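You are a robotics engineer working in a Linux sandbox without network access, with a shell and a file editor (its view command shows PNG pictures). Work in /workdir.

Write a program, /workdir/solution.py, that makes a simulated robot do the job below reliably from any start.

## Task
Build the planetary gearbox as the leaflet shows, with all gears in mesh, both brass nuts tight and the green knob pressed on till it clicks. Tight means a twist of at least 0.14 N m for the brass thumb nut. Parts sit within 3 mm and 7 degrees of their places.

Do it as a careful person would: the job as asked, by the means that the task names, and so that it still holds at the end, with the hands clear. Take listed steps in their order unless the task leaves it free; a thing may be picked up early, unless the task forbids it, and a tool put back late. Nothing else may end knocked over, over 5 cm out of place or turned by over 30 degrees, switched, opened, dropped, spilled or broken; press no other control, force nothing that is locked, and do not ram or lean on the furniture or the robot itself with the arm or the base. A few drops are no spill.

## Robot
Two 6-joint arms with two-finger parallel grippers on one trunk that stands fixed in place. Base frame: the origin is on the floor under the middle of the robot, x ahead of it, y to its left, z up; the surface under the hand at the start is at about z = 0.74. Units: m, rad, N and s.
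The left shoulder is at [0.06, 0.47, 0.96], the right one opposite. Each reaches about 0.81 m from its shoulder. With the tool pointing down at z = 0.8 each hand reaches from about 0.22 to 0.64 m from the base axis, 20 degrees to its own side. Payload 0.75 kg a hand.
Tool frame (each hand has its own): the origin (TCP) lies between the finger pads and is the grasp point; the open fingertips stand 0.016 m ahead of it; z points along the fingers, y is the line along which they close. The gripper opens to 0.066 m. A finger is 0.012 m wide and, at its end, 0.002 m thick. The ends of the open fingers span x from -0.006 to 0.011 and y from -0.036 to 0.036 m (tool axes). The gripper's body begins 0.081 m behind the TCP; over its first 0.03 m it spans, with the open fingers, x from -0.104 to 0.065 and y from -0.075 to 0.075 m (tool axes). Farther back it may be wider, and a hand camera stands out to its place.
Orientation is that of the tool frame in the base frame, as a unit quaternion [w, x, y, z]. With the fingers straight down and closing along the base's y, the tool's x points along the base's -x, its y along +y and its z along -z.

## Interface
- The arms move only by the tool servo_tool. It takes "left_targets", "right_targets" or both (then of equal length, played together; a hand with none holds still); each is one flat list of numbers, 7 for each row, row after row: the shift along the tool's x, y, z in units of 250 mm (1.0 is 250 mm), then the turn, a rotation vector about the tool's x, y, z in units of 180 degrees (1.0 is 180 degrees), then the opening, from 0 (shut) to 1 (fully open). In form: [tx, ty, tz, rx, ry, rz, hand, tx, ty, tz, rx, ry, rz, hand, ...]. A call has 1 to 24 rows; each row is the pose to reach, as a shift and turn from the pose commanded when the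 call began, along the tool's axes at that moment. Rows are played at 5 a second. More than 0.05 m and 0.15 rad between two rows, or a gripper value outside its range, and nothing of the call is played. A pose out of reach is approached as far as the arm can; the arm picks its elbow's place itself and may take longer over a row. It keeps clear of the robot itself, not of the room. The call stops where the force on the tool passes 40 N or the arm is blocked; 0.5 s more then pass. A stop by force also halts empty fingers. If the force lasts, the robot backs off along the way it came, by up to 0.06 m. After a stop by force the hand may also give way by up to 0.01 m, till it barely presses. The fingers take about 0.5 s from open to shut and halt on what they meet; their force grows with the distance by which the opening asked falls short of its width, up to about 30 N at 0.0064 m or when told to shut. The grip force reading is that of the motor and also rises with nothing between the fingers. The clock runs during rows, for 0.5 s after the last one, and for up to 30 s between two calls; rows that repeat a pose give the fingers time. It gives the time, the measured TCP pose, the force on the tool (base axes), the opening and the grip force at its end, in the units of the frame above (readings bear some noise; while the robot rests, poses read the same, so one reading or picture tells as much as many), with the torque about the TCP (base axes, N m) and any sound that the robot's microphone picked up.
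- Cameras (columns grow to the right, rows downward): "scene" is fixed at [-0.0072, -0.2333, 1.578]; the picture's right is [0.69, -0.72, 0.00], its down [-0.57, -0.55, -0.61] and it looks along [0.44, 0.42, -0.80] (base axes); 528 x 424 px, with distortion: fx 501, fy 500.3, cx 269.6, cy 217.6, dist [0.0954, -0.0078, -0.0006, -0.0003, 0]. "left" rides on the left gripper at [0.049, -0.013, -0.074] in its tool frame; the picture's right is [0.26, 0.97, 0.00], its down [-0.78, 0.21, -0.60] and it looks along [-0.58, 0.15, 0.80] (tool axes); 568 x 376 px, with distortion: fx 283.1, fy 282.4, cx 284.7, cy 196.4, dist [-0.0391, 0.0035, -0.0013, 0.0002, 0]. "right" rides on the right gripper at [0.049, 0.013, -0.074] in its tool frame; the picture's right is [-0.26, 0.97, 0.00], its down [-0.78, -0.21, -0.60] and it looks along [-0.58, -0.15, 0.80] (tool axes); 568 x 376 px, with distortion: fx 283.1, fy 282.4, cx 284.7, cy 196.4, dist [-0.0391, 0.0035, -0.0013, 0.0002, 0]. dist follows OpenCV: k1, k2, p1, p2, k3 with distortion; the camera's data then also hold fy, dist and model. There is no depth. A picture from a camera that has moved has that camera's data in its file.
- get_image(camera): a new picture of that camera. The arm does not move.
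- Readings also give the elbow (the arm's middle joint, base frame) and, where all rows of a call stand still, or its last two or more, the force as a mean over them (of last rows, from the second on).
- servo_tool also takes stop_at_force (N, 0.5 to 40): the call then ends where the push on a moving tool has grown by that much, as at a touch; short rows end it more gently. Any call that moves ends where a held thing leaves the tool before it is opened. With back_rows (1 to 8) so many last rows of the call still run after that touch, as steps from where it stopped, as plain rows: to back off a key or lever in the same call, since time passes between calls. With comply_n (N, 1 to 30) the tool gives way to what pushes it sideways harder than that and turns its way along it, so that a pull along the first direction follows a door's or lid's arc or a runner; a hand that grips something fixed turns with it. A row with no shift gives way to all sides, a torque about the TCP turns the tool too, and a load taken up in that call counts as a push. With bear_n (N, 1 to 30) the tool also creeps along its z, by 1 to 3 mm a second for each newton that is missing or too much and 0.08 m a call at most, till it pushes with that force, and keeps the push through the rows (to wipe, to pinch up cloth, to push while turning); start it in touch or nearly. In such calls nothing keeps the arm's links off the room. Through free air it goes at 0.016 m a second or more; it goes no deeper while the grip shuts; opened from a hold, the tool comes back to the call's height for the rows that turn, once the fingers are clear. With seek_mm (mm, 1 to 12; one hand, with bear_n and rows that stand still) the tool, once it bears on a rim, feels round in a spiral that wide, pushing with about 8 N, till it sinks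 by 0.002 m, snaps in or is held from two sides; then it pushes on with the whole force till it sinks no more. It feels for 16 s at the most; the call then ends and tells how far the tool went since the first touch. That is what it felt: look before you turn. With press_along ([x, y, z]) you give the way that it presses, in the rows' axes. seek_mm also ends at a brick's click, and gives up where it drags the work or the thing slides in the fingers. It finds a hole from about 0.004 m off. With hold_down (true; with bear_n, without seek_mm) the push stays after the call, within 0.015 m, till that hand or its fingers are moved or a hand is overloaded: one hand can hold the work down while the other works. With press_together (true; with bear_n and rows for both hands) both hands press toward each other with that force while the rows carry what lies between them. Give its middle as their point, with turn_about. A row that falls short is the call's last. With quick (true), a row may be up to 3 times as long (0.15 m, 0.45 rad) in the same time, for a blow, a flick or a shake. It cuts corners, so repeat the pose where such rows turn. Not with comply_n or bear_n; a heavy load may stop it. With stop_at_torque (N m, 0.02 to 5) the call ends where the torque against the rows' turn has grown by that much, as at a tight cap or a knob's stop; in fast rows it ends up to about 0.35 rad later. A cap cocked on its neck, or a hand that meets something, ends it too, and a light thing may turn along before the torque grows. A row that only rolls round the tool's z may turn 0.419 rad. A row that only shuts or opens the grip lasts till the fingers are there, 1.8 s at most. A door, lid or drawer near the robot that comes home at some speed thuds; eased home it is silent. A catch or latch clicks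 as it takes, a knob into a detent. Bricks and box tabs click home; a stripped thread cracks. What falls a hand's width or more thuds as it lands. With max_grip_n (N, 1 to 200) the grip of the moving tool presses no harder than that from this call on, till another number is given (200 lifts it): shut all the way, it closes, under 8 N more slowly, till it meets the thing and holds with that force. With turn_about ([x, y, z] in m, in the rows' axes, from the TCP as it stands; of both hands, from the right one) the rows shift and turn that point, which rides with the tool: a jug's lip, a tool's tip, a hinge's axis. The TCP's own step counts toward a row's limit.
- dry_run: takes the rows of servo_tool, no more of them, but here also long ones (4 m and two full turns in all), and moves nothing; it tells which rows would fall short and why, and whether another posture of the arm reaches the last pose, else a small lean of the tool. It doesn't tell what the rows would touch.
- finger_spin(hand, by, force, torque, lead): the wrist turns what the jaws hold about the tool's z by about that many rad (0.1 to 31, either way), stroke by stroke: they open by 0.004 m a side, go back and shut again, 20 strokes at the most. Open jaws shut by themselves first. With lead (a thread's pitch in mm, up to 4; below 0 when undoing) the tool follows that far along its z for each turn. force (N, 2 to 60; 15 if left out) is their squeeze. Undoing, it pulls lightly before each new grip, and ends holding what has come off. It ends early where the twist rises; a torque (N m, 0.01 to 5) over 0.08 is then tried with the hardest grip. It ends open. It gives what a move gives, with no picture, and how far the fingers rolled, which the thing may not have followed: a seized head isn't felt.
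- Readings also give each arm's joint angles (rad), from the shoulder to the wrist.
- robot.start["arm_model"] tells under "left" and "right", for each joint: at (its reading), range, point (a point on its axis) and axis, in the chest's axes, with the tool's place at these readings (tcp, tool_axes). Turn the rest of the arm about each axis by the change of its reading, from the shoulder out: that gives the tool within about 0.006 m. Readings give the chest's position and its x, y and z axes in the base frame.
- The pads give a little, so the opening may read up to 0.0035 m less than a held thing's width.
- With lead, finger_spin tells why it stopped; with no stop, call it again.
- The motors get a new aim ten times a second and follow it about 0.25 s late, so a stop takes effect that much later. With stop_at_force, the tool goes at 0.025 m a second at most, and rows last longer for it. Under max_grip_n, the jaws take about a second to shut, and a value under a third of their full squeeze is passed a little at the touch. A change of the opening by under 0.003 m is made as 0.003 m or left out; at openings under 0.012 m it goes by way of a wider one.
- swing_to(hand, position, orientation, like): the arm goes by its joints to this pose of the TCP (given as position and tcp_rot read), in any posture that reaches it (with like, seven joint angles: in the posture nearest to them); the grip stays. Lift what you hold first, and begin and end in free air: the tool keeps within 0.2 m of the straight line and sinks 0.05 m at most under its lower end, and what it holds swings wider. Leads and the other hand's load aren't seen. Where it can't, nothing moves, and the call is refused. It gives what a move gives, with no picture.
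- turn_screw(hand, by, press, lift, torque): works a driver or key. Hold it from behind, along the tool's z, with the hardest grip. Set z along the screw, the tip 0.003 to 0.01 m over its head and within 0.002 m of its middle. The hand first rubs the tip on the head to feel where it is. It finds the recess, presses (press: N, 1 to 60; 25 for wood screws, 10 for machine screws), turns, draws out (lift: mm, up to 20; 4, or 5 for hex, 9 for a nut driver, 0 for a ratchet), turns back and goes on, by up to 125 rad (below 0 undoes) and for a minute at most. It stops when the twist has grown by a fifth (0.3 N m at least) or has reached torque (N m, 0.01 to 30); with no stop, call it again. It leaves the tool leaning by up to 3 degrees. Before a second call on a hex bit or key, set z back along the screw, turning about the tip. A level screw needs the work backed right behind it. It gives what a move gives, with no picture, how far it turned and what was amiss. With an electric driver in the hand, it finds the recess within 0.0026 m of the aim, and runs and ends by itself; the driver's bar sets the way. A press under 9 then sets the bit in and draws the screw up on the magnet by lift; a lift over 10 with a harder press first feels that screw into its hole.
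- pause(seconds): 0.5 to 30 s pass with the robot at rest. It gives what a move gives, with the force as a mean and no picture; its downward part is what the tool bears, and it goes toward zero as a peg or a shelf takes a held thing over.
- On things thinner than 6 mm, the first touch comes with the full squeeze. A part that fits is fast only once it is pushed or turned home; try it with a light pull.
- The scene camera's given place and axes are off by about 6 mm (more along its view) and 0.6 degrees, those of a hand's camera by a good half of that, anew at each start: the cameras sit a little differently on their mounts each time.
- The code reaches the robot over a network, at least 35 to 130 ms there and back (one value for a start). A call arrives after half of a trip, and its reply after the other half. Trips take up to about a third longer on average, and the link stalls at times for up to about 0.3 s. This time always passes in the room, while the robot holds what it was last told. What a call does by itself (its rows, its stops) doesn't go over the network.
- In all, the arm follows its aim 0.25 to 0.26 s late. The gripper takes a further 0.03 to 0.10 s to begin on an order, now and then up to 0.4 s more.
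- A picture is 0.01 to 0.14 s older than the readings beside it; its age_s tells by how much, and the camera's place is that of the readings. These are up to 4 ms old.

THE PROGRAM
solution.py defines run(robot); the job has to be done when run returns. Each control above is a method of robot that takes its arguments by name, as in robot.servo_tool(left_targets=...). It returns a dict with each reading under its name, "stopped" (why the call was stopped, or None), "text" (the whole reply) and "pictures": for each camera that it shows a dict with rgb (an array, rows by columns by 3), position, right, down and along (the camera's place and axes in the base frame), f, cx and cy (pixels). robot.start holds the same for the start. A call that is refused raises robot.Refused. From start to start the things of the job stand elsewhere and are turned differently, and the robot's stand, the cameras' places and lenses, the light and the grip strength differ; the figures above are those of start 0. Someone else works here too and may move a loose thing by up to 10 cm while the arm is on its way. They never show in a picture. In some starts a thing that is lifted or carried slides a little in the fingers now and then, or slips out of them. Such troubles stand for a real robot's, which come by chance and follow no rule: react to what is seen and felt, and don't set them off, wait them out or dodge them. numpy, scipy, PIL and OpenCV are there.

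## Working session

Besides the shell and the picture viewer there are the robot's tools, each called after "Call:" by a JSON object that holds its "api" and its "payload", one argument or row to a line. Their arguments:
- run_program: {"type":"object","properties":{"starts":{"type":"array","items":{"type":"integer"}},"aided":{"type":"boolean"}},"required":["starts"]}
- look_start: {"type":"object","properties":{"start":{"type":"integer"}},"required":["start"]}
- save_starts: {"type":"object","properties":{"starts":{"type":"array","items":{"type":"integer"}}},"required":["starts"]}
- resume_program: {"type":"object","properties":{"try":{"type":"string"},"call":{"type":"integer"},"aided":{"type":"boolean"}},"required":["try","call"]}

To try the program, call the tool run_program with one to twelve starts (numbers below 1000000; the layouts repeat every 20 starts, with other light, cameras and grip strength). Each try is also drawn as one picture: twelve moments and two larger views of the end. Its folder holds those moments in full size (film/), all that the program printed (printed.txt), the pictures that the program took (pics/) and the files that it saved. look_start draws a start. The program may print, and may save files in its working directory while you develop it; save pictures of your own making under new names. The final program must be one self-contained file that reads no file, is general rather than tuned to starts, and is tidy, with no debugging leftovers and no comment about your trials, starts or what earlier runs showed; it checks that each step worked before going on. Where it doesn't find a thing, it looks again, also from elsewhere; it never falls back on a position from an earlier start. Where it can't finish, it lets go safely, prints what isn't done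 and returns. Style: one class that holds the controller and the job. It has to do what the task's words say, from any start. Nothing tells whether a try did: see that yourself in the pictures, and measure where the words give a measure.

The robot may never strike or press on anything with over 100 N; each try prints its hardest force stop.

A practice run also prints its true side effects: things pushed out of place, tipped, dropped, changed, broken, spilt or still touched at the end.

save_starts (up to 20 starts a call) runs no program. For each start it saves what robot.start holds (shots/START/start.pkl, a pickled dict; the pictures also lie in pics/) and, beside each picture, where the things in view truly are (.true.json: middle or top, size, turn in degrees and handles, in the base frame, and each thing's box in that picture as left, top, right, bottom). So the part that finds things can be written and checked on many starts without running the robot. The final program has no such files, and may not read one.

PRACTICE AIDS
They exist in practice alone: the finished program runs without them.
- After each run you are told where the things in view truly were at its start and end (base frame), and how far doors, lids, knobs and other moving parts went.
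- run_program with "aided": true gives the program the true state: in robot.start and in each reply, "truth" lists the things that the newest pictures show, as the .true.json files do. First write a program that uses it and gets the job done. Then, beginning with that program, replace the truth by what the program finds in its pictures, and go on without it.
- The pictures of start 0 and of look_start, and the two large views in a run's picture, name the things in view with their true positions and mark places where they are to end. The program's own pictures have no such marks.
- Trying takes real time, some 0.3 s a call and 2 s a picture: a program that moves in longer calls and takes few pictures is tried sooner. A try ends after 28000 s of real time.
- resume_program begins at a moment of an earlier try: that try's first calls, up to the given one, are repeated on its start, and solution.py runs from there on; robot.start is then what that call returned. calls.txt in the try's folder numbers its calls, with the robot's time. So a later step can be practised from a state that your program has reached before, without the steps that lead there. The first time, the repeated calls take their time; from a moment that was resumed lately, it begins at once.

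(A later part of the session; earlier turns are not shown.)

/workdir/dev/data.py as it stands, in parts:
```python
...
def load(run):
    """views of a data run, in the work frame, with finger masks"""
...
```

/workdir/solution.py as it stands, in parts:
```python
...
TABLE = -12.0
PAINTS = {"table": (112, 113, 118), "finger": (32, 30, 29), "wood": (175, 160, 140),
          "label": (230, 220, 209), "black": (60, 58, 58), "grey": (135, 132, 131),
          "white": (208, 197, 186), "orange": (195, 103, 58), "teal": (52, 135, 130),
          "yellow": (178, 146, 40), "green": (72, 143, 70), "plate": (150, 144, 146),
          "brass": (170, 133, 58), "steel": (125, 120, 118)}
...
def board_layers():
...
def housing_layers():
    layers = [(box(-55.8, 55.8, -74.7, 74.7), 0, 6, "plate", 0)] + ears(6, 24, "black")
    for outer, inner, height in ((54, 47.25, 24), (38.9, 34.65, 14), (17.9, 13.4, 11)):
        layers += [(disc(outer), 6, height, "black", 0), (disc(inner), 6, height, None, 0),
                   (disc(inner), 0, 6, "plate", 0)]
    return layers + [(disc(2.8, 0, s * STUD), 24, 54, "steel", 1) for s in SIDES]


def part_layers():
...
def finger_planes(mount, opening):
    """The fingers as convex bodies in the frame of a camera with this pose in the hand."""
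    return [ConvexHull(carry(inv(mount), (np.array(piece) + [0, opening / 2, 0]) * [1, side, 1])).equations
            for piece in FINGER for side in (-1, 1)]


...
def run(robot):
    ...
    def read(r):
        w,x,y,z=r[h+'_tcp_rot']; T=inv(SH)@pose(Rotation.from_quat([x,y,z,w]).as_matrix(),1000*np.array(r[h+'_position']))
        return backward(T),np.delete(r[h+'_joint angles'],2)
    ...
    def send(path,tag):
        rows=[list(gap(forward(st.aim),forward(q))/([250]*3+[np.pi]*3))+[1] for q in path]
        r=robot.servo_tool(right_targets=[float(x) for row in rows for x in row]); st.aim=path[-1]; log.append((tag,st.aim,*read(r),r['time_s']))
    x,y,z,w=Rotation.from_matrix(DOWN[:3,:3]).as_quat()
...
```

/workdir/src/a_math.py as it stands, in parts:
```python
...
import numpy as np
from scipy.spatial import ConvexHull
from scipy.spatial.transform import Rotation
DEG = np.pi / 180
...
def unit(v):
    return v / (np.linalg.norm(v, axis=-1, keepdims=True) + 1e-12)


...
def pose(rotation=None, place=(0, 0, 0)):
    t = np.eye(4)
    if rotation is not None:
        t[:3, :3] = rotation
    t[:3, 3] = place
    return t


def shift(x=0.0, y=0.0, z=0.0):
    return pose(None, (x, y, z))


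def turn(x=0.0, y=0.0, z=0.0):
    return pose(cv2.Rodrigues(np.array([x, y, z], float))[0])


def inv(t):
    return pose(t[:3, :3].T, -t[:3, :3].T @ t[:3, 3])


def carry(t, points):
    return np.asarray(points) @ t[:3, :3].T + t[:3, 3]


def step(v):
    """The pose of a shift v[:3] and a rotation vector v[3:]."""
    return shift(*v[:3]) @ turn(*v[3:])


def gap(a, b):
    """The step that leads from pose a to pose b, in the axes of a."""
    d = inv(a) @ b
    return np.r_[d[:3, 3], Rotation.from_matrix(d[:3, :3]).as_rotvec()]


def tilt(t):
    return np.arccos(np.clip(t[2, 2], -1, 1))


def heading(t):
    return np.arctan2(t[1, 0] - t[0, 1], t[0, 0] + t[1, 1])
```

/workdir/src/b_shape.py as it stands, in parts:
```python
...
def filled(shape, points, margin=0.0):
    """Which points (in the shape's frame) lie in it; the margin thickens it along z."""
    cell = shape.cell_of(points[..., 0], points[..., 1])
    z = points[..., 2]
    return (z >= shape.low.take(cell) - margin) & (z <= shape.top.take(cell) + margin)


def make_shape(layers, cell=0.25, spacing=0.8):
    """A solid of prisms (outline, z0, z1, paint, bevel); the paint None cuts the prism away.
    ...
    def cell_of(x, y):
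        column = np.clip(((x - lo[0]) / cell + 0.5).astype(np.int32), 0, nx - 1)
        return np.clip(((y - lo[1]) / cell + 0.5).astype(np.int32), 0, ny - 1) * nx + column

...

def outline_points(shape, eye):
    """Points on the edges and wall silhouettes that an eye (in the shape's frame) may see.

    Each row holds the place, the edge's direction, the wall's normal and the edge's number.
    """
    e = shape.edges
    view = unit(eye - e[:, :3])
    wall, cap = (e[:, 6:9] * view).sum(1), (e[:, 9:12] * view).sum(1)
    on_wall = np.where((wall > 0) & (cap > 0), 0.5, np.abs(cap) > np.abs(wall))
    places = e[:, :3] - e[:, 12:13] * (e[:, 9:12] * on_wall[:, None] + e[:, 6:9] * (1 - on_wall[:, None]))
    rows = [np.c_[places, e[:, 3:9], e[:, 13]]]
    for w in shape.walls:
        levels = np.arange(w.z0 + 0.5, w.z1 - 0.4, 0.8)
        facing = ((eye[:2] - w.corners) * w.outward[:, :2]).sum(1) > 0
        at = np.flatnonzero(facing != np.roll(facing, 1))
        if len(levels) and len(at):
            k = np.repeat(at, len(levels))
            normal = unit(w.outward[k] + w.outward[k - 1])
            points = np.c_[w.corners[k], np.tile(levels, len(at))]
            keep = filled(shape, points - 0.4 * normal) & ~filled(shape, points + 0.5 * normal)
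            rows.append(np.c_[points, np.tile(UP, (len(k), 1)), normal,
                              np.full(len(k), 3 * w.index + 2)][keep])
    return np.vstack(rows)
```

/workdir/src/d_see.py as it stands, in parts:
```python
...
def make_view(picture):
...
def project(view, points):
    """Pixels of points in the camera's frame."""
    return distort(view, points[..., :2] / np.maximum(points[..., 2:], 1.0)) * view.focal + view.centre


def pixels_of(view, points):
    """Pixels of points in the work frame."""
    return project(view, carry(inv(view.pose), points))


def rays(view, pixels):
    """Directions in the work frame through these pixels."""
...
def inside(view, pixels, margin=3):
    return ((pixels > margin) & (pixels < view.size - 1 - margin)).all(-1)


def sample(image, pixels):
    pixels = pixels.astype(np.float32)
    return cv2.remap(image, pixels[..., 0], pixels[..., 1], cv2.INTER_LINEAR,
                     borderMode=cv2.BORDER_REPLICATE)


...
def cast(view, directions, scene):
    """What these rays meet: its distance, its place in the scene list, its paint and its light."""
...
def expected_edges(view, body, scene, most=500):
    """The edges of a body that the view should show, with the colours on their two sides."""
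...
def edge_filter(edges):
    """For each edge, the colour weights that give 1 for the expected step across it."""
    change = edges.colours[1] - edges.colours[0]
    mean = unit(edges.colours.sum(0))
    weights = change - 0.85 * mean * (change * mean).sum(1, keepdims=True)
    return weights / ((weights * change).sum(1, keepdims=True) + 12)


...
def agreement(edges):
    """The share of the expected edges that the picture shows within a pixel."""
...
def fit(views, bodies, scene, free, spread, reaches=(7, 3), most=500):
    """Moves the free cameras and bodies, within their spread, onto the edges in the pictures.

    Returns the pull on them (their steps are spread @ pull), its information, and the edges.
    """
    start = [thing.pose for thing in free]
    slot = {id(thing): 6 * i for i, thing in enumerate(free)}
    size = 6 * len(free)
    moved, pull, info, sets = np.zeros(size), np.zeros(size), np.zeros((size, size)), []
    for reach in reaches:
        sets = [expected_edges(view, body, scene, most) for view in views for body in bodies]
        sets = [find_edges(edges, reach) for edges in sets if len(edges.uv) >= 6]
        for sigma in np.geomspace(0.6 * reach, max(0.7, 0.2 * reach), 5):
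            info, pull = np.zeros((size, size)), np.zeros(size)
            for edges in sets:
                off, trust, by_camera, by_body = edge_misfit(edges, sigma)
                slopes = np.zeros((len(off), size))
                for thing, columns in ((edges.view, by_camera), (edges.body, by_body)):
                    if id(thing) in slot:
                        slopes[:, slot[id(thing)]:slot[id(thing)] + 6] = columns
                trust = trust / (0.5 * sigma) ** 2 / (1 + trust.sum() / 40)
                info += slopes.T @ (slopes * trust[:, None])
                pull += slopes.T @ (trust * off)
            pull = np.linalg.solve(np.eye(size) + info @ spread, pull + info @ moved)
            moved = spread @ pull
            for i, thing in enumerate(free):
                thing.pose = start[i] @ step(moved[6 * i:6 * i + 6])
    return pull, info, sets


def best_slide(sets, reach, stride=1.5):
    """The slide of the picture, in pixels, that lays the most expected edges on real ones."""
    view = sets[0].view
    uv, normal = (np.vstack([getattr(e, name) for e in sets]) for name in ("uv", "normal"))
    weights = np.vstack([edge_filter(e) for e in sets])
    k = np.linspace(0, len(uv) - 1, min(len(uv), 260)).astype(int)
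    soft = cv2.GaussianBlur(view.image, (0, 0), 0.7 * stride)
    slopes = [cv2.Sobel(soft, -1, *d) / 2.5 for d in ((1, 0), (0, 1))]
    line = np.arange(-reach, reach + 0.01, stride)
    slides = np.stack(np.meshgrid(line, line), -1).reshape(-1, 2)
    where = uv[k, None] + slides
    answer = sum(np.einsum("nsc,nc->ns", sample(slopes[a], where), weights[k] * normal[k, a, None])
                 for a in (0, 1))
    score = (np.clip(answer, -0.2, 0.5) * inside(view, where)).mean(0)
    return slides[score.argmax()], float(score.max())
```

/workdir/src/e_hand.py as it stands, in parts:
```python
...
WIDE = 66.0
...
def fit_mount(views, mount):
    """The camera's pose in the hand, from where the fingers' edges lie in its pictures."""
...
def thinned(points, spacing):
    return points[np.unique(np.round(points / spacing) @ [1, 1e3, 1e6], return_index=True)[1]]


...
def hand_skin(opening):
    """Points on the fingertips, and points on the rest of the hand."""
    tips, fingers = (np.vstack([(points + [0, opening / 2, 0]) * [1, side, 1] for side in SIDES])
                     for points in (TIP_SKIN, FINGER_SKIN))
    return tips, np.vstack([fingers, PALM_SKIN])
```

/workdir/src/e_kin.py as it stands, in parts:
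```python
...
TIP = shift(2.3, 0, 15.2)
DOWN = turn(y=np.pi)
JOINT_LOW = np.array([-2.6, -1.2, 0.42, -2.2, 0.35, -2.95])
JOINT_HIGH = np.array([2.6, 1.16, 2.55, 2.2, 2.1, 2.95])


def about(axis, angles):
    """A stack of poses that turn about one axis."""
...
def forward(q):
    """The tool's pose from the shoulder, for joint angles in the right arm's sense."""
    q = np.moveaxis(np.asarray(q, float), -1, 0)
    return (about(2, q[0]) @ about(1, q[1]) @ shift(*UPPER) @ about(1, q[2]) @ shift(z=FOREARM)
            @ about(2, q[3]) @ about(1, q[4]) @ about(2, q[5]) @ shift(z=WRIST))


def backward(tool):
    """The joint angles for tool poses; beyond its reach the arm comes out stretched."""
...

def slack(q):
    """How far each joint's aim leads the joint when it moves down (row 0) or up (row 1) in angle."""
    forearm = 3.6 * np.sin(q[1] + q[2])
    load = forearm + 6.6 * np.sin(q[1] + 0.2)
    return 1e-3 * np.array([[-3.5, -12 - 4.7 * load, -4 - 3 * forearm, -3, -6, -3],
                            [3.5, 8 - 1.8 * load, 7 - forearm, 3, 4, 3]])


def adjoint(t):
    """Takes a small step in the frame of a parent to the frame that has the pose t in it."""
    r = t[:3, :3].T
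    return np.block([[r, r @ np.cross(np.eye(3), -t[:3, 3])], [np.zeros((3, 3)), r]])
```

```bash
cd /workdir; python - <<'E'
s=open('src/e_kin.py').read()
s=s.replace('''JOINT_HIGH = np.array([2.6, 1.16, 2.55, 2.2, 2.1, 2.95])
''','''JOINT_HIGH = np.array([2.6, 1.14, 2.55, 2.2, 2.05, 2.9])
JOINT_EASE = np.array([0.2, 0.15, 0.35, 0.3, 0.4, 0.12])
STIFFNESS = 1000 * np.array([43, 265, 227, 10.4, 37, 10.4])
''').replace("0.35, -2.95])","0.35, -2.9])")
s=s.replace('''def slack(q):''','''def jacobian(q):
    """The step of the hand, in its own axes, for each radian of each joint."""
    d = inv(forward(q) @ TIP) @ forward(q + 1e-5 * np.eye(6)) @ TIP
    return np.array([d[:, 0, 3], d[:, 1, 3], d[:, 2, 3], d[:, 2, 1], d[:, 0, 2], d[:, 1, 0]]) / 1e-5


def strain(q):
    """A cost for postures near the ends of the joints' ranges, infinite beyond them."""
    room = np.minimum(q - JOINT_LOW, JOINT_HIGH - q)
    return np.where(room.min(-1) < 0, np.inf, (np.clip(1 - room / JOINT_EASE, 0, 1) ** 2).sum(-1))


def straight(a, b, stride=12.0, twist=0.1):
    """Poses along the straight way from a to b, without a."""
    d = gap(a, b)
    count = int(max(np.linalg.norm(d[:3]) / stride, np.linalg.norm(d[3:]) / twist)) + 1
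    return np.array([a @ step(d * k / count) for k in range(1, count + 1)])


def slack(q):''')
s+='''

# ---------------------------------------------------------------- the terrain

GROUND_X, GROUND_Y = np.arange(-340, 341), np.arange(-700, 701)
LEAFLET = 172


def ground_cell(points):
    column = np.clip((points[..., 0] - GROUND_X[0] + 0.5).astype(np.int32), 0, len(GROUND_X) - 1)
    row = np.clip((points[..., 1] - GROUND_Y[0] + 0.5).astype(np.int32), 0, len(GROUND_Y) - 1)
    return row * len(GROUND_X) + column


def bare_ground(board):
    """The heights of the table, the board and the leaflet that leans behind it."""
    x, y = np.meshgrid(GROUND_X, GROUND_Y)
    leaflet = np.clip(1.75 * (x - LEAFLET), TABLE, 265)
    return np.maximum(board.top.take(board.cell_of(x, y)), leaflet).astype(np.float32)


def widened(height, radius):
    return cv2.dilate(height, cv2.getStructuringElement(cv2.MORPH_ELLIPSE, (2 * radius + 1,) * 2))


def clearance(poses, points, height):
    """For each pose, how far the lowest of these points stays above the terrain."""
    poses = poses.astype(np.float32)
    placed = points.astype(np.float32) @ poses[..., :3, :3].swapaxes(-1, -2) + poses[..., None, :3, 3]
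    return (placed[..., 2] - height.take(ground_cell(placed))).min(-1)


'''
open('src/e_kin.py','w').write(s)
s=open('src/b_shape.py').read()
s=s.replace('''def outline_points(''','''def surface_points(shape):
    """Points a millimetre apart all over a shape."""
    grid = np.stack(np.meshgrid(*(np.linspace(a, b, int(b - a) + 1) for a, b in zip(shape.lo, shape.hi))), -1)
    full = filled(shape, grid, 0.01)
    return grid[full & ~binary_erosion(full)]


def outline_points(''')
open('src/b_shape.py','w').write(s)
s=open('src/a_math.py').read()
s=s.replace("from scipy.spatial import ConvexHull","from scipy.ndimage import binary_erosion\nfrom scipy.spatial import ConvexHull")
s=s.replace('''def tilt(t):''','''def lifted(t, height):
    return shift(z=height) @ t


def tilt(t):''')
open('src/a_math.py','w').write(s)
E
cat > src/f_core.py <<'E'
# ---------------------------------------------------------------- the controller and the job

KIT = ("bearing", "carrier", "axle", "axle", "axle", "planet", "planet", "planet",
       "ring", "sun", "cover", "nut", "nut", "knob")
ARM_DOUBT = np.r_[10, 10, 6, 0.015, 0.008, 0.008, 0.04, 0.04, 0.04, [0.6] * 3, [0.006] * 3, np.zeros(6)]
PLAY_DOUBT = np.array([0.45, 0.45, 0.45, 0.002, 0.002, 0.002])


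class GearboxBuilder:
    """Finds the parts of the kit and puts them together, checking each step by sight.

    One Kalman filter holds the errors of both arms (the shoulder's place, the joints' zeros,
    the hand's seat, the play of the moment) and of each part's pose, in the hand or on the table.
    """

    def __init__(self, robot):
        self.robot = robot
        self.board = Record(kind="board", shape=make_shape(board_layers(), 0.5, 1.5), pose=np.eye(4))
        self.ground = bare_ground(self.board.shape)
        self.shapes = {kind: make_shape(layers) for kind, layers in
                       dict(part_layers(), housing=housing_layers()).items()}
        for shape in self.shapes.values():
            shape.cloud = surface_points(shape)
            shape.sparse = thinned(shape.cloud, 3)
        self.arms = [Record(name=name, side=side, origin=np.array([60, side * 470, 960]), slot=21 * k,
                            shoulder=np.eye(4), zeros=np.zeros(6), seat=np.eye(4), play=np.zeros(6),
                            q=None, aim=None, bias=np.zeros((2, 6)), order=WIDE, held=None, parked=False)
                     for k, (name, side) in enumerate((("left", 1), ("right", -1)))]
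        self.housing, *self.parts = (
            Record(kind=kind, shape=self.shapes[kind], slot=42 + 6 * k, pose=None, arm=None, grip=None,
                   home=None) for k, kind in enumerate(("housing",) + KIT))
        self.spread = np.diag(np.r_[ARM_DOUBT, ARM_DOUBT, np.zeros(6 * len(KIT) + 6)] ** 2)
        self.put(self.housing, np.eye(4), (1, 1, 0.05, 0.001, 0.001, 0.015))
        self.note(robot.start)

    # ------------------------------------------------------------ what is known

    def note(self, reply):
        """Takes in the readings of a reply."""
        for arm in self.arms:
            w, x, y, z = reply[arm.name + "_tcp_rot"]
            place = 1000 * np.array(reply[arm.name + "_position"]) - arm.origin
            tool = pose(Rotation.from_quat([x, y, z, w]).as_matrix(), place)
            moved = np.full(6, 1e3) if arm.q is None else gap(forward(arm.q), tool)
            kept = 0.93 * np.exp(-np.linalg.norm(moved[:3]) / 120 - np.linalg.norm(moved[3:]) / 0.5)
            play = slice(arm.slot + 15, arm.slot + 21)
            self.spread[play] *= kept
            self.spread[:, play] *= kept
            self.spread[play, play] += np.diag(PLAY_DOUBT ** 2) * (1 - kept * kept)
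            arm.q, arm.play = backward(tool), kept * arm.play
            arm.opening = 1000 * reply[arm.name + "_width"]
            if arm.held:
                arm.held.pose = self.hand(arm) @ arm.held.grip
        return reply

    def hand(self, arm, q=None):
        """The true pose of a hand at its present joint readings, or at these."""
        return arm.shoulder @ forward((arm.q if q is None else q) + arm.zeros) @ TIP @ arm.seat @ step(arm.play)

    def joints(self, arm, hand):
        """The joint readings that put a hand at these poses."""
        return backward(inv(arm.shoulder) @ hand @ inv(TIP @ arm.seat @ step(arm.play))) - arm.zeros

    def hand_slopes(self, arm):
        slopes = np.zeros((6, len(self.spread)))
        slopes[:, arm.slot:arm.slot + 21] = np.c_[np.r_[self.hand(arm)[:3, :3].T, np.zeros((3, 3))],
                                                  jacobian(arm.q + arm.zeros), np.eye(6), np.eye(6)]
        return slopes

    def own_slopes(self, part):
        return np.eye(6, len(self.spread), part.slot)

    def part_slopes(self, part):
        slopes = self.own_slopes(part)
        return slopes + adjoint(part.grip) @ self.hand_slopes(part.arm) if part.arm else slopes

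    def doubt(self, slopes):
        return np.sqrt(np.abs(np.diag(slopes @ self.spread @ slopes.T)))

    def absorb(self, slopes, pull, info):
        """Updates the filter with a pull on the quantities that the slopes stand for."""
        gain = self.spread @ slopes.T
        change = gain @ pull
        self.spread -= gain @ np.linalg.solve(np.eye(len(pull)) + info @ slopes @ gain, info) @ gain.T
        self.spread = (self.spread + self.spread.T) / 2
        for arm in self.arms:
            own = change[arm.slot:arm.slot + 21]
            arm.shoulder = shift(*own[:3]) @ arm.shoulder
            arm.zeros, arm.seat, arm.play = arm.zeros + own[3:9], arm.seat @ step(own[9:15]), arm.play + own[15:]
        for part in self.known():
            own = step(change[part.slot:part.slot + 6])
            if part.arm:
                part.grip = part.grip @ own
            part.pose = self.hand(part.arm) @ part.grip if part.arm else part.pose @ own

    def learn(self, slopes, off, sigma):
        """Updates the filter with a direct measurement."""
        info = np.diag(np.broadcast_to(sigma, len(off)).astype(float) ** -2)
        self.absorb(slopes, np.linalg.solve(np.eye(len(off)) + info @ slopes @ self.spread @ slopes.T,
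                                            info @ off), info)

    def loosen(self, part, sigma, frame=None):
        """Adds doubt about a part's pose, along its own axes or those of another frame."""
        own = slice(part.slot, part.slot + 6)
        into = np.eye(6) if frame is None else adjoint(inv(frame) @ part.pose)
        self.spread[own, own] += into @ np.diag(np.square(sigma)) @ into.T

    def put(self, part, where, sigma):
        """Gives a part a new pose and forgets its old one."""
        own = slice(part.slot, part.slot + 6)
        self.spread[own], self.spread[:, own], part.pose = 0, 0, where
        self.loosen(part, sigma)

    def known(self):
        return [part for part in [self.housing] + self.parts if part.pose is not None]

    def terrain(self, without=None):
        """The heights of all that lies on the table."""
        height = self.ground.copy()
        for part in self.known():
            if not part.arm and part is not without:
                points = carry(part.pose, part.shape.cloud)
                np.maximum.at(height.reshape(-1), ground_cell(points), points[:, 2])
        return height

E
cat > src/g_move.py <<'E'
    # ------------------------------------------------------------ moving

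    def send(self, arm, aims, orders, **options):
        """Plays joint aims and openings as rows of the servo tool; tells why it stopped, if it did."""
        rows, last = [], forward(arm.aim)
        for aim, order in zip(aims, orders):
            rows += [(tool, order) for tool in straight(last, forward(aim), 47, 0.128)]
            last = rows[-1][0]
        while rows:
            chunk, rows, origin = rows[:24], rows[24:], forward(arm.aim)
            flat = np.ravel([np.r_[gap(origin, tool) / np.repeat([250, np.pi], 3), order / WIDE]
                             for tool, order in chunk])
            reply = self.note(self.robot.servo_tool(**{arm.name + "_targets": flat.tolist()}, **options))
            arm.aim, arm.order, arm.parked = backward(chunk[-1][0]), chunk[-1][1], False
            #~ if reply["stopped"] or "reach" in reply["text"]: say("STOP", arm.name, reply["stopped"], reply["text"][:200])
            if reply["stopped"]:
                arm.aim = arm.q.copy()
                return reply["stopped"]
        return None

    def drive(self, arm, path, opening=None, push=None, free=True, **options):
        """Follows a path of joint readings, leading each joint by the slack that its friction takes.

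        The push is a force and a torque in the hand's axes that is added to every aim. A move
        through free air teaches the slack.
        """
        aims, q, lead = [], arm.q, arm.aim - arm.q
        extra = 0 if push is None else jacobian(arm.q).T @ push / STIFFNESS
        for target in path:
            low, high = slack(target) + arm.bias
            before = lead
            lead = np.clip(np.clip(lead, low, high) + (target - q) * (high - low) / 0.0016, low, high)
            if np.abs(lead - before).max() > 0.02 and np.abs(target - q).max() > 0.006:
                aims.append(q + lead + extra)
            aims.append(target + lead + extra)
            q = target
        stopped = self.send(arm, aims, [arm.order if opening is None else opening] * len(aims), **options)
        if free and not stopped:
            short = np.clip(q - arm.q, -0.02, 0.02)
            common = 0.5 * np.where(np.abs(short) > 0.008, short, 0)
            arm.bias += 0.35 * short * [lead <= low, lead >= high] + common
            narrow = np.maximum(0.003 - np.diff(slack(q) + arm.bias, axis=0), 0)
            arm.bias += narrow * [[-0.5], [0.5]]
        return stopped

    def glide(self, arm, target, stride=12.0, opening=None, **options):
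        """Moves the hand straight to a pose."""
        path = self.joints(arm, straight(self.hand(arm), target, stride))
        return self.drive(arm, [*path, path[-1]], opening, **options)

    def settle(self, arm, target, sideways=0.6, upright=1.2, tries=6):
        """Creeps to a pose until the readings show it there."""
        for _ in range(tries):
            hand = self.hand(arm)
            off = hand[:3, 3] - target[:3, 3]
            #~ TRACE.append(("settle", arm.name, _, off, gap(hand, target)[3:], arm.bias.copy(), arm.q.copy()))
            if (np.hypot(*off[:2]) < sideways and abs(off[2]) < upright
                    and np.linalg.norm(gap(hand, target)[3:]) < 0.02 + 0.01 * sideways):
                return True
            if self.glide(arm, target):
                break
        return False

    def travel(self, arm, target, opening=None, margin=14.0):
        """Takes the hand to a pose, rising over all that is in the way."""
        for other in self.arms:
            if other is not arm and not other.parked:
                self.park(other)
        start, end = arm.q, self.joints(arm, target)
        fine = np.linspace(start, end, 200)
        hands = self.hand(arm, fine)
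        way = np.r_[0, np.cumsum(np.maximum(
            np.linalg.norm(np.diff(hands[:, :3, 3], axis=0), axis=1) / 42,
            np.linalg.norm(np.diff(hands[:, :3, :3], axis=0), axis=(1, 2)) / 0.165))]
        points = [skin[::3] if k == 0 else skin for o in {arm.opening, opening or arm.opening}
                  for k, skin in enumerate(hand_skin(o))]
        if arm.held:
            points.append(carry(arm.held.grip, arm.held.shape.sparse))
        need = margin - clearance(hands, np.vstack(points), widened(self.terrain(), 10))
        rise = max(0.0, need.max())
        across = lifted(hands[np.searchsorted(way, np.linspace(0, way[-1], int(way[-1]) + 2)).clip(0, 199)], rise)
        up = self.joints(arm, straight(hands[0], across[0], 20)) if rise > 2 else []
        down = self.joints(arm, straight(across[-1], target, 20)) if rise > 2 else []
        across = self.joints(arm, across)
        if len(up) and need[0] > 0 and opening is not None and abs(opening - arm.order) > 1:
            stopped = self.drive(arm, up)
            return stopped or self.drive(arm, [*across, across[-1], *down, end], opening)
        return self.drive(arm, [*up, *across, across[-1], *down, end], opening)

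    def parking(self, arm):
        return shift(230, 10 * arm.side, 70) @ DOWN

    def park(self, arm):
        """Takes an arm out of the way, to its own side."""
        for other in self.arms:
            other.parked, other.was_parked = True, other.parked
        self.travel(arm, arm.shoulder @ self.parking(arm) @ TIP, None if arm.held else WIDE)
        for other in self.arms:
            other.parked = other is arm or other.was_parked

    def swing(self, arm, tool):
        """Goes by the joints to a pose from the shoulder, which also makes the aim known."""
        x, y, z, w = Rotation.from_matrix(tool[:3, :3]).as_quat()
        self.note(self.robot.swing_to(hand=arm.name, position=((tool[:3, 3] + arm.origin) / 1000).tolist(),
                                      orientation=[w, x, y, z]))
        arm.aim = backward(tool)

    def set_opening(self, arm, opening, rows=3, **options):
        return self.send(arm, [arm.aim] * rows, [opening] * rows, **options)

E
cat > src/h_look.py <<'E'
    # ------------------------------------------------------------ looking

    def picture(self, arm):
        view = make_view(self.robot.get_image(camera=arm.name)["pictures"][arm.name])
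        view.arm, view.opening, view.gain = arm, arm.opening, arm.gain
        view.pose = self.hand(arm) @ arm.mount
        view.fingers = finger_planes(arm.mount, arm.opening)
        #~ VIEWS.append(view)
        return view

    def scene(self):
        return [self.board] + self.known()

    def in_sight(self, view, body, farthest=420):
        points = carry(inv(view.pose) @ body.pose, body.shape.sparse)
        return ((points[:, 2] > 20) & (points[:, 2] < farthest) & inside(view, project(view, points))).mean() > 0.1

    def match(self, view):
        """Fits the camera and the known parts to a picture; notes how well each part agrees."""
        arm = view.arm
        bodies = [part for part in self.known() if self.in_sight(view, part)]
        scene, scores = self.scene(), {}
        for _ in range(2):
            slopes = np.vstack([adjoint(arm.mount) @ self.hand_slopes(arm)] + [self.part_slopes(b) for b in bodies])
            spread = slopes @ self.spread @ slopes.T
            free, view.pose = [view] + bodies, self.hand(arm) @ arm.mount
            before = [thing.pose for thing in free]
            blur = max([np.sqrt(np.trace(spread[:3, :3])) / 150 + np.sqrt(np.trace(spread[3:6, 3:6]))]
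                       + [np.sqrt(np.trace(spread[k:k + 3, k:k + 3])) / np.linalg.norm(b.pose[:3, 3] - view.pose[:3, 3])
                          for k, b in zip(range(6, 999, 6), bodies)]) * view.focal[0]
            reaches = (12, 6, 3) if blur > 4 else (6, 3)
            pull, info, sets = fit([view], [self.board] + bodies, scene, free, spread, reaches)
            scores.update({id(e.body): (agreement(e), len(e.uv)) for e in sets})
            for thing, where in zip(free, before):
                thing.pose = where
            good = [b for b in bodies if scores.get(id(b), (1, 0))[0] > 0.17]
            if len(good) == len(bodies):
                break
            bodies = good
        self.absorb(slopes, pull, info)
        view.pose, view.sets, view.scores = self.hand(arm) @ arm.mount, sets, scores
        return view

    def look(self, arm):
        return self.match(self.picture(arm))

    def balance(self, view):
        """Takes the camera's colour cast from the bare board."""
        uv = np.stack(np.meshgrid(*(np.arange(10, n, 16) for n in view.size)), -1).reshape(-1, 2)
        _, _, paint, light = cast(view, rays(view, uv), self.scene())
        bare = (paint == list(PAINTS).index("wood")) & (light > 0.9)
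        if bare.sum() > 30:
            view.gain = np.median(view.image[uv[bare, 1], uv[bare, 0]], 0) / PAINTS["wood"]

    def find_board(self):
        """Finds the board roughly in the fixed camera's picture, which sets the work frame."""
        view = make_view(self.robot.get_image(camera="scene")["pictures"]["scene"])
        in_base, middle = view.pose, shift(500, 50, 752)
        view.pose, scene = inv(middle) @ in_base, self.scene()
        sets = [expected_edges(view, body, scene, 200) for body in scene]
        offsets = np.stack(np.meshgrid(np.arange(-180, 181, 3), np.arange(-210, 211, 3), [0]), -1).reshape(-1, 3)
        view.pose = shift(*-offsets[sweep(sets, offsets, 1.2).argmax()]) @ view.pose
        self.balance(view)
        spread = np.diag([8, 8, 8, 0.015, 0.015, 0.015]) ** 2
        sets = fit([view], scene, scene, [view], spread, (5, 3))[2]
        found = in_base @ inv(view.pose)
        middle = shift(*found[:2, 3], 752) @ turn(z=heading(found))
        for arm in self.arms:
            arm.shoulder = inv(middle) @ shift(*arm.origin)
        #~ say("board", middle[:3, 3], heading(found), found[2, 3], [round(agreement(e), 2) for e in sets]); view.sets = sets; VIEWS.append(view)
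        return view

    def viewpoint(self, arm, point, distance, shun=()):
        """The handiest pose from which a hand's camera sees a point, and its cost.

        It keeps away from the directions to shun.
        """
        turns = (about(2, np.arange(0, 360, 10) * DEG)[:, None] @ DOWN
                 @ about(1, np.arange(-40, 41, 8) * DEG)).reshape(-1, 4, 4)
        spot = np.array([49 - 0.45 * distance, 0, 0.89 * distance - 90])
        hands = shift(*point) @ turns @ shift(*-spot)
        q = self.joints(arm, hands)
        sight = unit(point - (hands @ arm.mount)[:, :3, 3])
        cost = strain(q) + 3 * (1 + sight[:, 2]) + 0.12 * np.abs(q - arm.q).max(1)
        for direction in shun:
            cost += 1.5 * np.exp(-((sight - direction) ** 2).sum(1) / 0.12)
        k = np.flatnonzero(np.isfinite(cost))
        cost[k] += np.clip(12 - clearance(hands[k], np.vstack(hand_skin(WIDE)), widened(self.terrain(), 10)), 0, 99)
        return hands[cost.argmin()], cost.min()

    def calibrate(self, arm):
        """Finds the camera's place in the hand from the fingers, and the arm's from the board."""
        given = make_view(self.robot.start["pictures"][arm.name]).pose
        start = self.robot.start
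        w, x, y, z = start[arm.name + "_tcp_rot"]
        tool = pose(Rotation.from_quat([x, y, z, w]).as_matrix(), 1000 * np.array(start[arm.name + "_position"]))
        arm.mount, arm.gain = shift(z=-16) @ inv(tool) @ given, np.ones(3)
        self.travel(arm, self.viewpoint(arm, (0, 40 * arm.side, 0), 270)[0], 22)
        views = []
        for opening in (22, 36, 50, WIDE):
            self.set_opening(arm, opening)
            views.append(self.picture(arm))
        arm.mount = fit_mount(views, arm.mount)
        view = views[-1]
        view.fingers = finger_planes(arm.mount, view.opening)
        guess, scene, trials = self.hand(arm) @ arm.mount, self.scene(), []
        view.pose = guess
        self.balance(view)
        for roll in (-5, -2, 2, 5):
            view.pose = guess @ turn(z=roll * DEG)
            slide = best_slide([expected_edges(view, body, scene, 200) for body in scene], 60, 3)
            view.pose = view.pose @ turn(slide[1] / view.focal[1], -slide[0] / view.focal[0])
            for reaches, most in (((12, 6), 6), ((4,), 4)):
                sets = fit([view], scene, scene, [view], np.diag([most] * 3 + [most / 150] * 3) ** 2, reaches, 200)[2]
            trials.append((sum(agreement(e) * len(e.uv) for e in sets), view.pose))
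        view.pose = max(trials, key=lambda trial: trial[0])[1]
        self.balance(view)
        arm.gain = view.gain
        for _ in range(2):
            self.learn(adjoint(arm.mount) @ self.hand_slopes(arm), gap(self.hand(arm) @ arm.mount, view.pose),
                       np.repeat([3, 0.015], 3))
        #~ say("calib", arm.name, [round(t[0]) for t in trials], gap(guess, view.pose) * [1, 1, 1, 57, 57, 57], arm.mount[:3, 3], arm.gain)
        return self.match(view)

    def survey(self, arm, distance=235):
        """Pictures of an arm's own half of the table, from above."""
        views = []
        for x, y in ((-130, 30), (-130, 180), (-130, 330), (10, 340), (10, 190), (-50, 260), (-50, 110)):
            self.travel(arm, self.viewpoint(arm, (x, y * arm.side, 0), distance)[0], WIDE)
            views.append(self.look(arm))
        return views

E
python - <<'E'
s=open('/workdir/src/d_see.py').read()
i=s.index('def best_slide')
s=s[:i]+'''def edge_answers(sets, softness, moved):
    """How well a picture's slopes follow the expected edges, for each way of moving these.

    moved(points, pixels) gives the moved edges' pixels, one row for each edge.
    """
    view = sets[0].view
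    points = np.vstack([carry(e.body.pose, e.points) for e in sets])
    uv, normal = (np.vstack([getattr(e, name) for e in sets]) for name in ("uv", "normal"))
    weights = np.vstack([edge_filter(e) for e in sets])
    soft = cv2.GaussianBlur(view.image, (0, 0), softness)
    slopes = [cv2.Sobel(soft, -1, *d) / 2.5 for d in ((1, 0), (0, 1))]
    chosen, total = np.linspace(0, len(uv) - 1, min(len(uv), 260)).astype(int), 0
    for k in np.array_split(chosen, 8):
        where = moved(points[k], uv[k])
        answer = sum(np.einsum("nsc,nc->ns", sample(slopes[a], where), weights[k] * normal[k, a, None])
                     for a in (0, 1))
        total = total + (np.clip(answer, -0.2, 0.5) * inside(view, where)).sum(0)
    return total / len(chosen)


def best_slide(sets, reach, stride):
    """The slide of the picture, in pixels, that lays the most expected edges on real ones."""
    line = np.arange(-reach, reach + 0.01, stride)
    slides = np.stack(np.meshgrid(line, line), -1).reshape(-1, 2)
    return slides[edge_answers(sets, 0.7 * stride, lambda _, uv: uv[:, None] + slides).argmax()]


def sweep(sets, offsets, softness):
    """How well the bodies' edges lie on real ones when the bodies are shifted by these offsets."""
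    return edge_answers(sets, softness, lambda points, _: pixels_of(sets[0].view, points[:, None] + offsets))


'''
open('/workdir/src/d_see.py','w').write(s)
E
cat > dev/build.py <<'E'
"""build.py final | build.py dev EXPERIMENT.py [snapshot.pkl]"""
import sys,glob,re,base64
src=''.join(open(f).read() for f in sorted(glob.glob('/workdir/src/[a-z]_*.py')))
if sys.argv[1]=='final':
    out=re.sub(r'(?m)^ *#~ .*\n','',src)
else:
    out=re.sub(r'(?m)^( *)#~ ',r'\1',src)+'\n\n'+open('/workdir/dev/hooks.py').read()+'\n'+open(sys.argv[2]).read()
    if len(sys.argv)>3: out+='\nSNAP=%r\n'%base64.b64encode(open(sys.argv[3],'rb').read())
open('/workdir/solution.py','w').write(out); compile(out,'solution.py','exec'); print(len(out.splitlines()),'lines')
E
cat > dev/hooks.py <<'E'
import pickle,time,traceback,base64,copy
np.set_printoptions(precision=2,suppress=True,linewidth=200)
TRACE=[];VIEWS=[];SAID=[];SNAP=None;SNAPS=[];OFFLINE=False
def say(*a):
    line=f'[{len(TAPE.log)}] '+' '.join('%.2f'%x if isinstance(x,float) else str(x) for x in a); SAID.append(line)
    if OFFLINE: print(line)
def strip(r):
    r=dict(r); r['pictures']={c:{k:v for k,v in p.items() if k!='rgb'} for c,p in r.get('pictures',{}).items()}; return r
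class Tape:
    def __init__(s,robot): s.r=robot; s.start=robot.start; s.Refused=robot.Refused; s.log=[]; s.truth=robot.start.get('truth')
    def __getattr__(s,name):
        def call(**k):
            try: r=getattr(s.r,name)(**k)
            except s.Refused as e:
                s.log.append((name,k,str(e))); say('REFUSED',name,str(e)[:300]); raise
            s.log.append((name,k,strip(r)))
            if r.get('truth'): s.truth=r['truth']
            return r
        return call
def snapshot(b,tag):
    d=dict(spread=b.spread.copy(),arms=[{k:copy.deepcopy(v) for k,v in vars(a).items() if k!='held'} for a in b.arms],
           parts=[{k:(v.name if k=='arm' and v else copy.deepcopy(v)) for k,v in vars(p).items() if k!='shape'} for p in [b.housing]+b.parts])
    SNAPS.append((len(TAPE.log),tag,d))
def restore(b,d):
    b.spread=d['spread'].copy()
    for a,x in zip(b.arms,d['arms']): vars(a).update(copy.deepcopy(x)); a.held=None
    for p,x in zip([b.housing]+b.parts,d['parts']):
        vars(p).update(copy.deepcopy(x))
        if p.arm: p.arm=[a for a in b.arms if a.name==p.arm][0]; p.arm.held=p
def run(robot):
    global TAPE,B
    TAPE=Tape(robot); t=time.process_time()
    try:
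        B=GearboxBuilder(TAPE)
        if SNAP: restore(B,pickle.loads(base64.b64decode(SNAP)))
        experiment(B)
    except Exception: 
        say(traceback.format_exc()); print(traceback.format_exc()[-600:])
    print('calls',len(TAPE.log),'cpu',round(time.process_time()-t))
    if not OFFLINE:
        open('said.txt','w').write('\n'.join(SAID)+'\n')
        pickle.dump(dict(start=strip(robot.start),log=TAPE.log,trace=TRACE,snaps=SNAPS,snap=SNAP),open('tape.pkl','wb'))
E
cat > dev/e_survey.py <<'E'
def experiment(b):
    for arm in b.arms: b.swing(arm,b.parking(arm)); arm.parked=True
    b.find_board()
    for arm in b.arms:
        b.calibrate(arm)
        for v in b.survey(arm): say(arm.name,[(e.body.kind,round(agreement(e),2),len(e.uv)) for e in v.sets],arm.play*[1,1,1,1e3,1e3,1e3])
        say(arm.zeros*1000,b.doubt(b.hand_slopes(arm))*[1,1,1,1e3,1e3,1e3],gap(np.eye(4),b.housing.pose))
        rng=np.random.default_rng(1)
        for k in range(4):
            T,c=b.viewpoint(arm,(rng.uniform(-150,0),arm.side*rng.uniform(0,250),0),170); b.travel(arm,T)
            for j in range(3):
                b.settle(arm,T,.05,.05,5); T=shift(*rng.normal(0,1.5,2),-8*(j==0))@T
    snapshot(b,'end')
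E
python dev/build.py dev dev/e_survey.py
```

```text
1147 lines
```

Call:
{"api": "run_program", "payload": {
  "starts": [9],
  "aided": true
}}

```text
start 9: the program ran to its end; ended at 226 s after 180 calls; force stops 0; side effects: none; picture: runs/008_start9/film.png
truly, at the start (base frame, m): black ball bearing middle [0.366, 0.331, 0.756], turned 91.0 degrees; teal planet carrier middle [0.375, 0.258, 0.762], turned -33.0 degrees; steel planet axle middle [0.451, 0.309, 0.764], turned -76.0 degrees; orange planet gear middle [0.395, -0.1, 0.759], turned -90.0 degrees; steel planet axle middle [0.277, 0.212, 0.745], turned -111.0 degrees; orange planet gear middle [0.375, -0.203, 0.759], turned -45.0 degrees; steel planet axle middle [0.29, 0.321, 0.752], turned -127.0 degrees; orange planet gear middle [0.276, -0.134, 0.747], turned -105.0 degrees; grey ring gear middle [0.492, 0.215, 0.759], turned -90.0 degrees; yellow sun gear middle [0.323, -0.359, 0.757], turned 2.0 degrees; white gearbox cover middle [0.52, -0.224, 0.758], turned 63.0 degrees; brass thumb nut middle [0.308, -0.089, 0.758], turned -176.0 degrees; brass thumb nut middle [0.288, -0.241, 0.746], turned 116.0 degrees; green drive knob middle [0.321, -0.196, 0.759], turned 85.0 degrees; black gearbox housing middle [0.43, 0.02, 0.779], turned -90.0 degrees; gearbox kit board middle [0.43, 0.02, 0.75], turned -90.0 degrees
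truly, at the end (base frame, m): black ball bearing middle [0.366, 0.331, 0.756], turned 91.0 degrees; teal planet carrier middle [0.375, 0.258, 0.762], turned -33.0 degrees; orange planet gear middle [0.395, -0.1, 0.759], turned -90.0 degrees; steel planet axle middle [0.277, 0.212, 0.745], turned -111.0 degrees; orange planet gear middle [0.375, -0.203, 0.759], turned -45.0 degrees; steel planet axle middle [0.29, 0.321, 0.752], turned -127.0 degrees; orange planet gear middle [0.276, -0.134, 0.747], turned -105.0 degrees; grey ring gear middle [0.492, 0.215, 0.759], turned -90.0 degrees; yellow sun gear middle [0.323, -0.359, 0.757], turned 2.0 degrees; white gearbox cover middle [0.52, -0.224, 0.758], turned 63.0 degrees; brass thumb nut middle [0.308, -0.089, 0.758], turned -176.0 degrees; brass thumb nut middle [0.288, -0.241, 0.746], turned 116.0 degrees; green drive knob middle [0.321, -0.196, 0.759], turned 85.0 degrees; black gearbox housing middle [0.43, 0.02, 0.779], turned -90.0 degrees; gearbox kit board middle [0.43, 0.02, 0.75], turned -90.0 degrees; leaflet middle [0.734, -0.029, 0.873], turned -94.0 degrees
calls 180 cpu 4
```

```bash
cd /workdir; cat runs/008_start9/said.txt; ls runs/008_start9/pics | head -20 | tr '\n' ' '; python - <<'E'
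import pickle,numpy as np
np.set_printoptions(precision=1,suppress=True,linewidth=200)
T=pickle.load(open('runs/008_start9/tape.pkl','rb'))
for t in T['trace'][:45]: print(t[1],t[2],t[3],t[4]*1e3,t[5][0]*1e3,t[5][1]*1e3)
E
```

```text
[3] board [418.78  22.31 752.  ] 0.00 744.02 [0.51, 0.73]
[13] calib left [304, 303, 302, 302] [-9.16  1.72 -5.19  1.23 -0.24 -1.94] [ 47.13 -11.38 -89.97] [0.92 0.91 0.92]
[27] left [('board', 0.75, 429), ('housing', 0.72, 473)] [ 0.16  0.02  0.1   0.2   2.   -0.63]
[27] left [('board', 0.65, 402), ('housing', 0.58, 323)] [ 0.16  0.02  0.1   0.2   2.   -0.63]
[27] left [('board', 0.7, 370)] [ 0.16  0.02  0.1   0.2   2.   -0.63]
[27] left [('board', 0.8, 195)] [ 0.16  0.02  0.1   0.2   2.   -0.63]
[27] left [('board', 0.67, 274), ('housing', 0.63, 509)] [ 0.16  0.02  0.1   0.2   2.   -0.63]
[27] left [('board', 0.7, 396), ('housing', 0.55, 204)] [ 0.16  0.02  0.1   0.2   2.   -0.63]
[27] left [('board', 0.73, 443), ('housing', 0.69, 313)] [ 0.16  0.02  0.1   0.2   2.   -0.63]
[27] [  4.02  -4.43   3.91   4.91  27.52 -19.77] [0.17 0.2  0.15 1.06 1.13 0.8 ] [ 0.1  -0.16 -0.01 -0.   -0.    0.  ]
[102] calib right [252, 299, 298, 298] [11.33  8.53  3.07 -3.42 -2.52  2.57] [ 48.6   14.05 -89.58] [0.92 0.95 0.98]
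[116] right [('board', 0.83, 285), ('housing', 0.78, 571)] [ 0.2   0.08  0.14  0.97 -0.    0.17]
[116] right [('board', 0.78, 306), ('housing', 0.6, 75)] [ 0.2   0.08  0.14  0.97 -0.    0.17]
[116] right [('board', 0.78, 236)] [ 0.2   0.08  0.14  0.97 -0.    0.17]
[116] right [('board', 0.72, 254)] [ 0.2   0.08  0.14  0.97 -0.    0.17]
[116] right [('board', 0.7, 294), ('housing', 0.79, 506)] [ 0.2   0.08  0.14  0.97 -0.    0.17]
[116] right [('board', 0.75, 344), ('housing', 0.63, 192)] [ 0.2   0.08  0.14  0.97 -0.    0.17]
[116] right [('board', 0.82, 360), ('housing', 0.72, 267)] [ 0.2   0.08  0.14  0.97 -0.    0.17]
[116] [-15.68  -5.85   0.54  59.52 -29.47  34.9 ] [0.19 0.17 0.15 0.97 0.95 0.78] [ 0.02 -0.12  0.01 -0.    0.    0.  ]
000_left.json 000_left.png 000_right.json 000_right.png 000_scene.json 000_scene.png 003_scene.json 003_scene.png 008_left.json 008_left.png 010_left.json 010_left.png 013_left.json 013_left.png 015_left.json 015_left.png 017_left.json 017_left.png 020_left.json 020_left.png left 0 [-4.5  0.3 -2. ] [-5.  -1.  -5.8] [-0.9  6.1  2.3  2.  -1.1  0.9] [-4.9  9.5  0.3  1.1 -7.5 -0.1]
left 1 [-2.  -0.4 -4. ] [-1.9 -4.  -6.6] [-0.9  1.9  1.   2.  -1.1  0.9] [-3.3  2.3  0.3  0.9 -5.3 -0.1]
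left 2 [ 0.8 -1.5  0.6] [ 2.9  1.7 -2.6] [-0.9  1.5  2.6  2.  -1.1  0.9] [-2.7  2.3  0.3  0.9 -5.7 -0.8]
left 3 [-0.1  0.2  0.4] [0.6 3.4 1.2] [-0.9  2.7  2.6  2.  -1.1  0.8] [-3.   2.3 -0.7  0.9 -5.7 -0.8]
left 4 [ 0.7 -0.1 -0.7] [2.3 1.7 0.1] [-0.9  2.7  2.5  2.  -1.1  1. ] [-3.   1.9 -0.7  0.4 -4.2 -0.8]
left 0 [-0.8 -0.3  8.4] [ 1.2  0.6 -1.5] [ 0.7  2.7  4.5  2.4 -1.1  1. ] [-3.   1.9 -0.7  0.4 -5.3 -0.8]
left 1 [-0.6 -1.6 -0.2] [-1.5  3.3 -2.2] [ 0.7  2.7  4.5  2.4 -1.1  0.2] [-2.3  1.5  0.1  1.9 -5.3 -0.8]
left 2 [ 0.6 -0.6 -0. ] [ 4.5 -2.5 -2.3] [ 0.7  2.7  4.5  2.4 -1.1  0.7] [-1.5  1.5  0.9  0.3 -5.3 -0.8]
left 3 [ 1.1 -1.6 -0.1] [ 6.9  3.4 -0.4] [0.7 2.5 4.5 1.3 0.7 0.7] [-0.7  1.5  1.5  0.3 -5.3  0.1]
left 4 [-0.9 -0.6 -1. ] [-2.3  4.8 -5.4] [0.7 2.5 4.5 3.  0.7 0.7] [-0.6  1.5  0.6  0.3 -3.5 -2.1]
left 0 [-0.3 -1.7  1.4] [-0.8  4.8  0.8] [ 0.7  3.   6.3  3.   0.7 -0.8] [-1.3  1.5  0.6  1.6 -4.3 -2.1]
left 1 [ 1.2  1.  -2. ] [-1.8 -2.4 -0.8] [ 0.7  3.   6.3  3.   1.4 -1.6] [-2.6 -0.8  1.5  1.  -4.3 -2.1]
left 2 [ 0.9  0.9 -1.9] [-2.  -2.7  0.5] [-0.4  0.8  6.3  2.5  1.4 -1.8] [-2.6 -0.8  2.3  1.  -3.9 -2.1]
left 3 [ 0.7  0.3 -1.2] [-1.8 -2.4 -0.8] [-0.9 -1.1  6.3  2.2  1.4 -2.3] [-2.6 -0.8  3.5  1.  -4.2 -2.1]
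left 4 [-0.6  0.7 -0.7] [-3.5  2.   0.2] [-1.7 -0.9  6.3  3.4  1.4 -3.1] [-2.6 -0.8  2.3  1.  -4.2 -2.1]
left 0 [-3.3  1.5 -0.1] [4.  2.8 4.8] [  0.6   5.8 -10.6   3.4   8.3   5.5] [-2.6 10.6 -7.7  0.5  8.2  4.3]
left 1 [-0.5  1.  -0.7] [-1.4 -0.9 -4.7] [  0.6   5.8 -12.7   3.2   8.3   5.5] [-2.5 11.2 -7.7  0.2  8.9  3.5]
left 2 [ 0.1 -0.3 -0. ] [-1.8 -3.  -0.3] [  0.6   5.8 -10.8   3.2   8.3   5.7] [-2.1 10.  -7.7  0.2  7.3  3.5]
left 3 [-0.3  0.5  0. ] [-1.5  3.6 -0.8] [  0.6   6.4 -10.8   3.9   8.4   5.7] [-2.5 10.  -8.4  0.9  7.3  3.5]
left 4 [ 0.4 -0.4  0.4] [ 3.7  0.4 -1.1] [  0.6   6.4 -11.3   3.8   8.4   5.2] [-2.5 10.6 -8.4  0.8  7.3  3.5]
left 0 [ 0.6 -0.5  8.3] [-1.8 -3.  -0.3] [  0.5   6.4 -10.2   3.8   8.4   5. ] [-2.5 10.  -8.4  0.8  5.9  3.5]
left 1 [-0.5  0.9 -3. ] [-8.  -1.1 -3.8] [  0.5   6.4 -10.2   3.8   6.9   4.4] [-2.5  7.5 -7.4  0.8  5.9  3.5]
left 2 [-0.4  1.4 -2.5] [-9.4 -3.5 -4. ] [  0.5   4.1 -10.2   3.8   4.7   3.9] [-2.5  7.5 -6.5  0.8  5.9  3.5]
left 3 [ 0.2  1.4 -1.7] [-8.5 -1.  -1.9] [  0.5   2.4 -10.2   4.    2.5   3. ] [-2.5  7.5 -5.5  1.   5.9  3.5]
left 4 [-0.2  0.2 -0.7] [-3.7 -1.5 -3.3] [  0.7   1.2 -10.2   4.    1.    2.1] [-2.5  7.5 -4.2  1.   5.9  3.5]
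left 0 [ 0.5 -0.1 -0.7] [-2.8  2.8 -3.2] [  0.7   0.2 -10.2   4.   -0.1   0.4] [-2.5  7.5 -2.8  1.   5.9  3.5]
left 1 [ 0.4 -0.7  0.2] [ 1.5 -0.3  0.3] [  0.7  -0.4 -10.2   3.9  -0.3   0.3] [-2.5  7.5 -1.4  0.9  5.9  3.5]
left 2 [ 0.3 -0.7  0.5] [ 1.5 -0.3  0.3] [  0.7  -0.8 -10.2   3.9  -0.7   0.1] [-2.5  7.5 -0.1  0.9  5.9  3.5]
left 3 [ 0.1 -1.   0.8] [ 1.5 -0.3  0.3] [  0.7  -1.3 -10.2   3.9  -1.5  -0.1] [-2.5  7.5  1.7  0.9  5.9  3.5]
left 4 [-0.2 -0.3  1.1] [ 3.9  0.5 -1.7] [  0.7   0.2 -10.2   3.9  -0.3  -0.6] [-2.5  7.5  0.3  0.9  5.9  3.5]
left 0 [-0.2 -1.5  1.3] [ 7.4  2.  -4.2] [ 1.6  0.2 -8.9  4.   0.9 -0.7] [-2.4  8.3  0.3  1.   4.1  3.5]
left 1 [-0.8  0.6 -0.1] [-1.6 -1.9  3.8] [ 1.6  0.2 -8.9  3.9  0.9  1.4] [-1.9  8.5  0.3  1.   3.6  3.5]
left 2 [-0.3 -3.7 -0.5] [ 1.6  3.6 -2.8] [1.6 0.2 2.3 4.6 0.9 1.4] [-0.9  5.8  6.9  1.6  3.6  2.2]
left 3 [-1.3  2.2 -0.2] [-7.8 -0.8 -2.1] [ 1.6  1.   2.3  4.6 -0.4  0.3] [-1.2  5.8  5.   2.9  3.6  2.2]
left 4 [-0.3  0.3 -1.3] [-0.2  2.8 -3.2] [ 1.6  1.   0.9  4.6  1.6 -0.8] [-1.2  5.7  5.   3.5  3.6  2.2]
left 0 [1.7 1.2 7.3] [ 3.1 -4.7 -1.5] [ 1.9  1.  -0.5  4.4  1.6  0.3] [-1.2  5.7  5.   1.4  4.8  2.2]
left 1 [ 0.  -0.6 -0.8] [ 3.5 -2.   2.1] [ 2.6  1.  -0.5  3.   2.6  2.6] [-1.2  5.   5.   1.4  4.8  2.2]
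left 2 [-0.5  1.9  1.5] [-6.8 -2.7 -1.9] [ 2.5  2.3 -0.5  3.8 -1.7  2.6] [-1.5  5.   5.   1.4 -2.5  0.6]
left 3 [ 0.8 -0.2 -1. ] [ 2.1 -1.1 -4.6] [ 2.5  2.3 -0.4  3.6 -0.5  1.4] [-1.5  4.1  5.   0.6 -2.5  0.6]
left 4 [ 0.9 -0.9 -0.2] [0.5 3.6 3.3] [ 1.7  1.6 -0.4  4.  -0.5  1.2] [-1.5  4.1  5.   1.  -2.   0.6]
left 0 [-0.1  1.7 -0.9] [-4.4  0.9  0.4] [ 0.9  1.5 -0.4  4.  -0.5  0.7] [-1.5  4.1  4.1  2.  -1.8  0.6]
left 1 [ 2.3 -1.6  1.8] [5.7 1.8 4.5] [-0.   1.5  1.9  4.  -0.5  0.7] [-1.5  4.1  4.1  1.3 -1.9  0.6]
left 2 [ 1.   0.3 -0.2] [-0.1  0.8  1.3] [-0.9  1.5  1.9  4.  -0.5  0.7] [-1.5  4.1  4.1  1.3 -1.9  0.6]
left 3 [ 0.3  1.6 -0. ] [-5.4 -1.7  0.2] [-1.8  1.5  1.9  4.4 -0.5 -0.1] [-1.5  4.1  3.8  1.4 -3.2  0.6]
left 4 [ 0.6 -0.6 -0.6] [ 6.2  3.4 -1.9] [-2.   1.5  1.9  4.1  7.4 -0.4] [-1.5  4.1  3.8  1.1  1.4  0.6]
```

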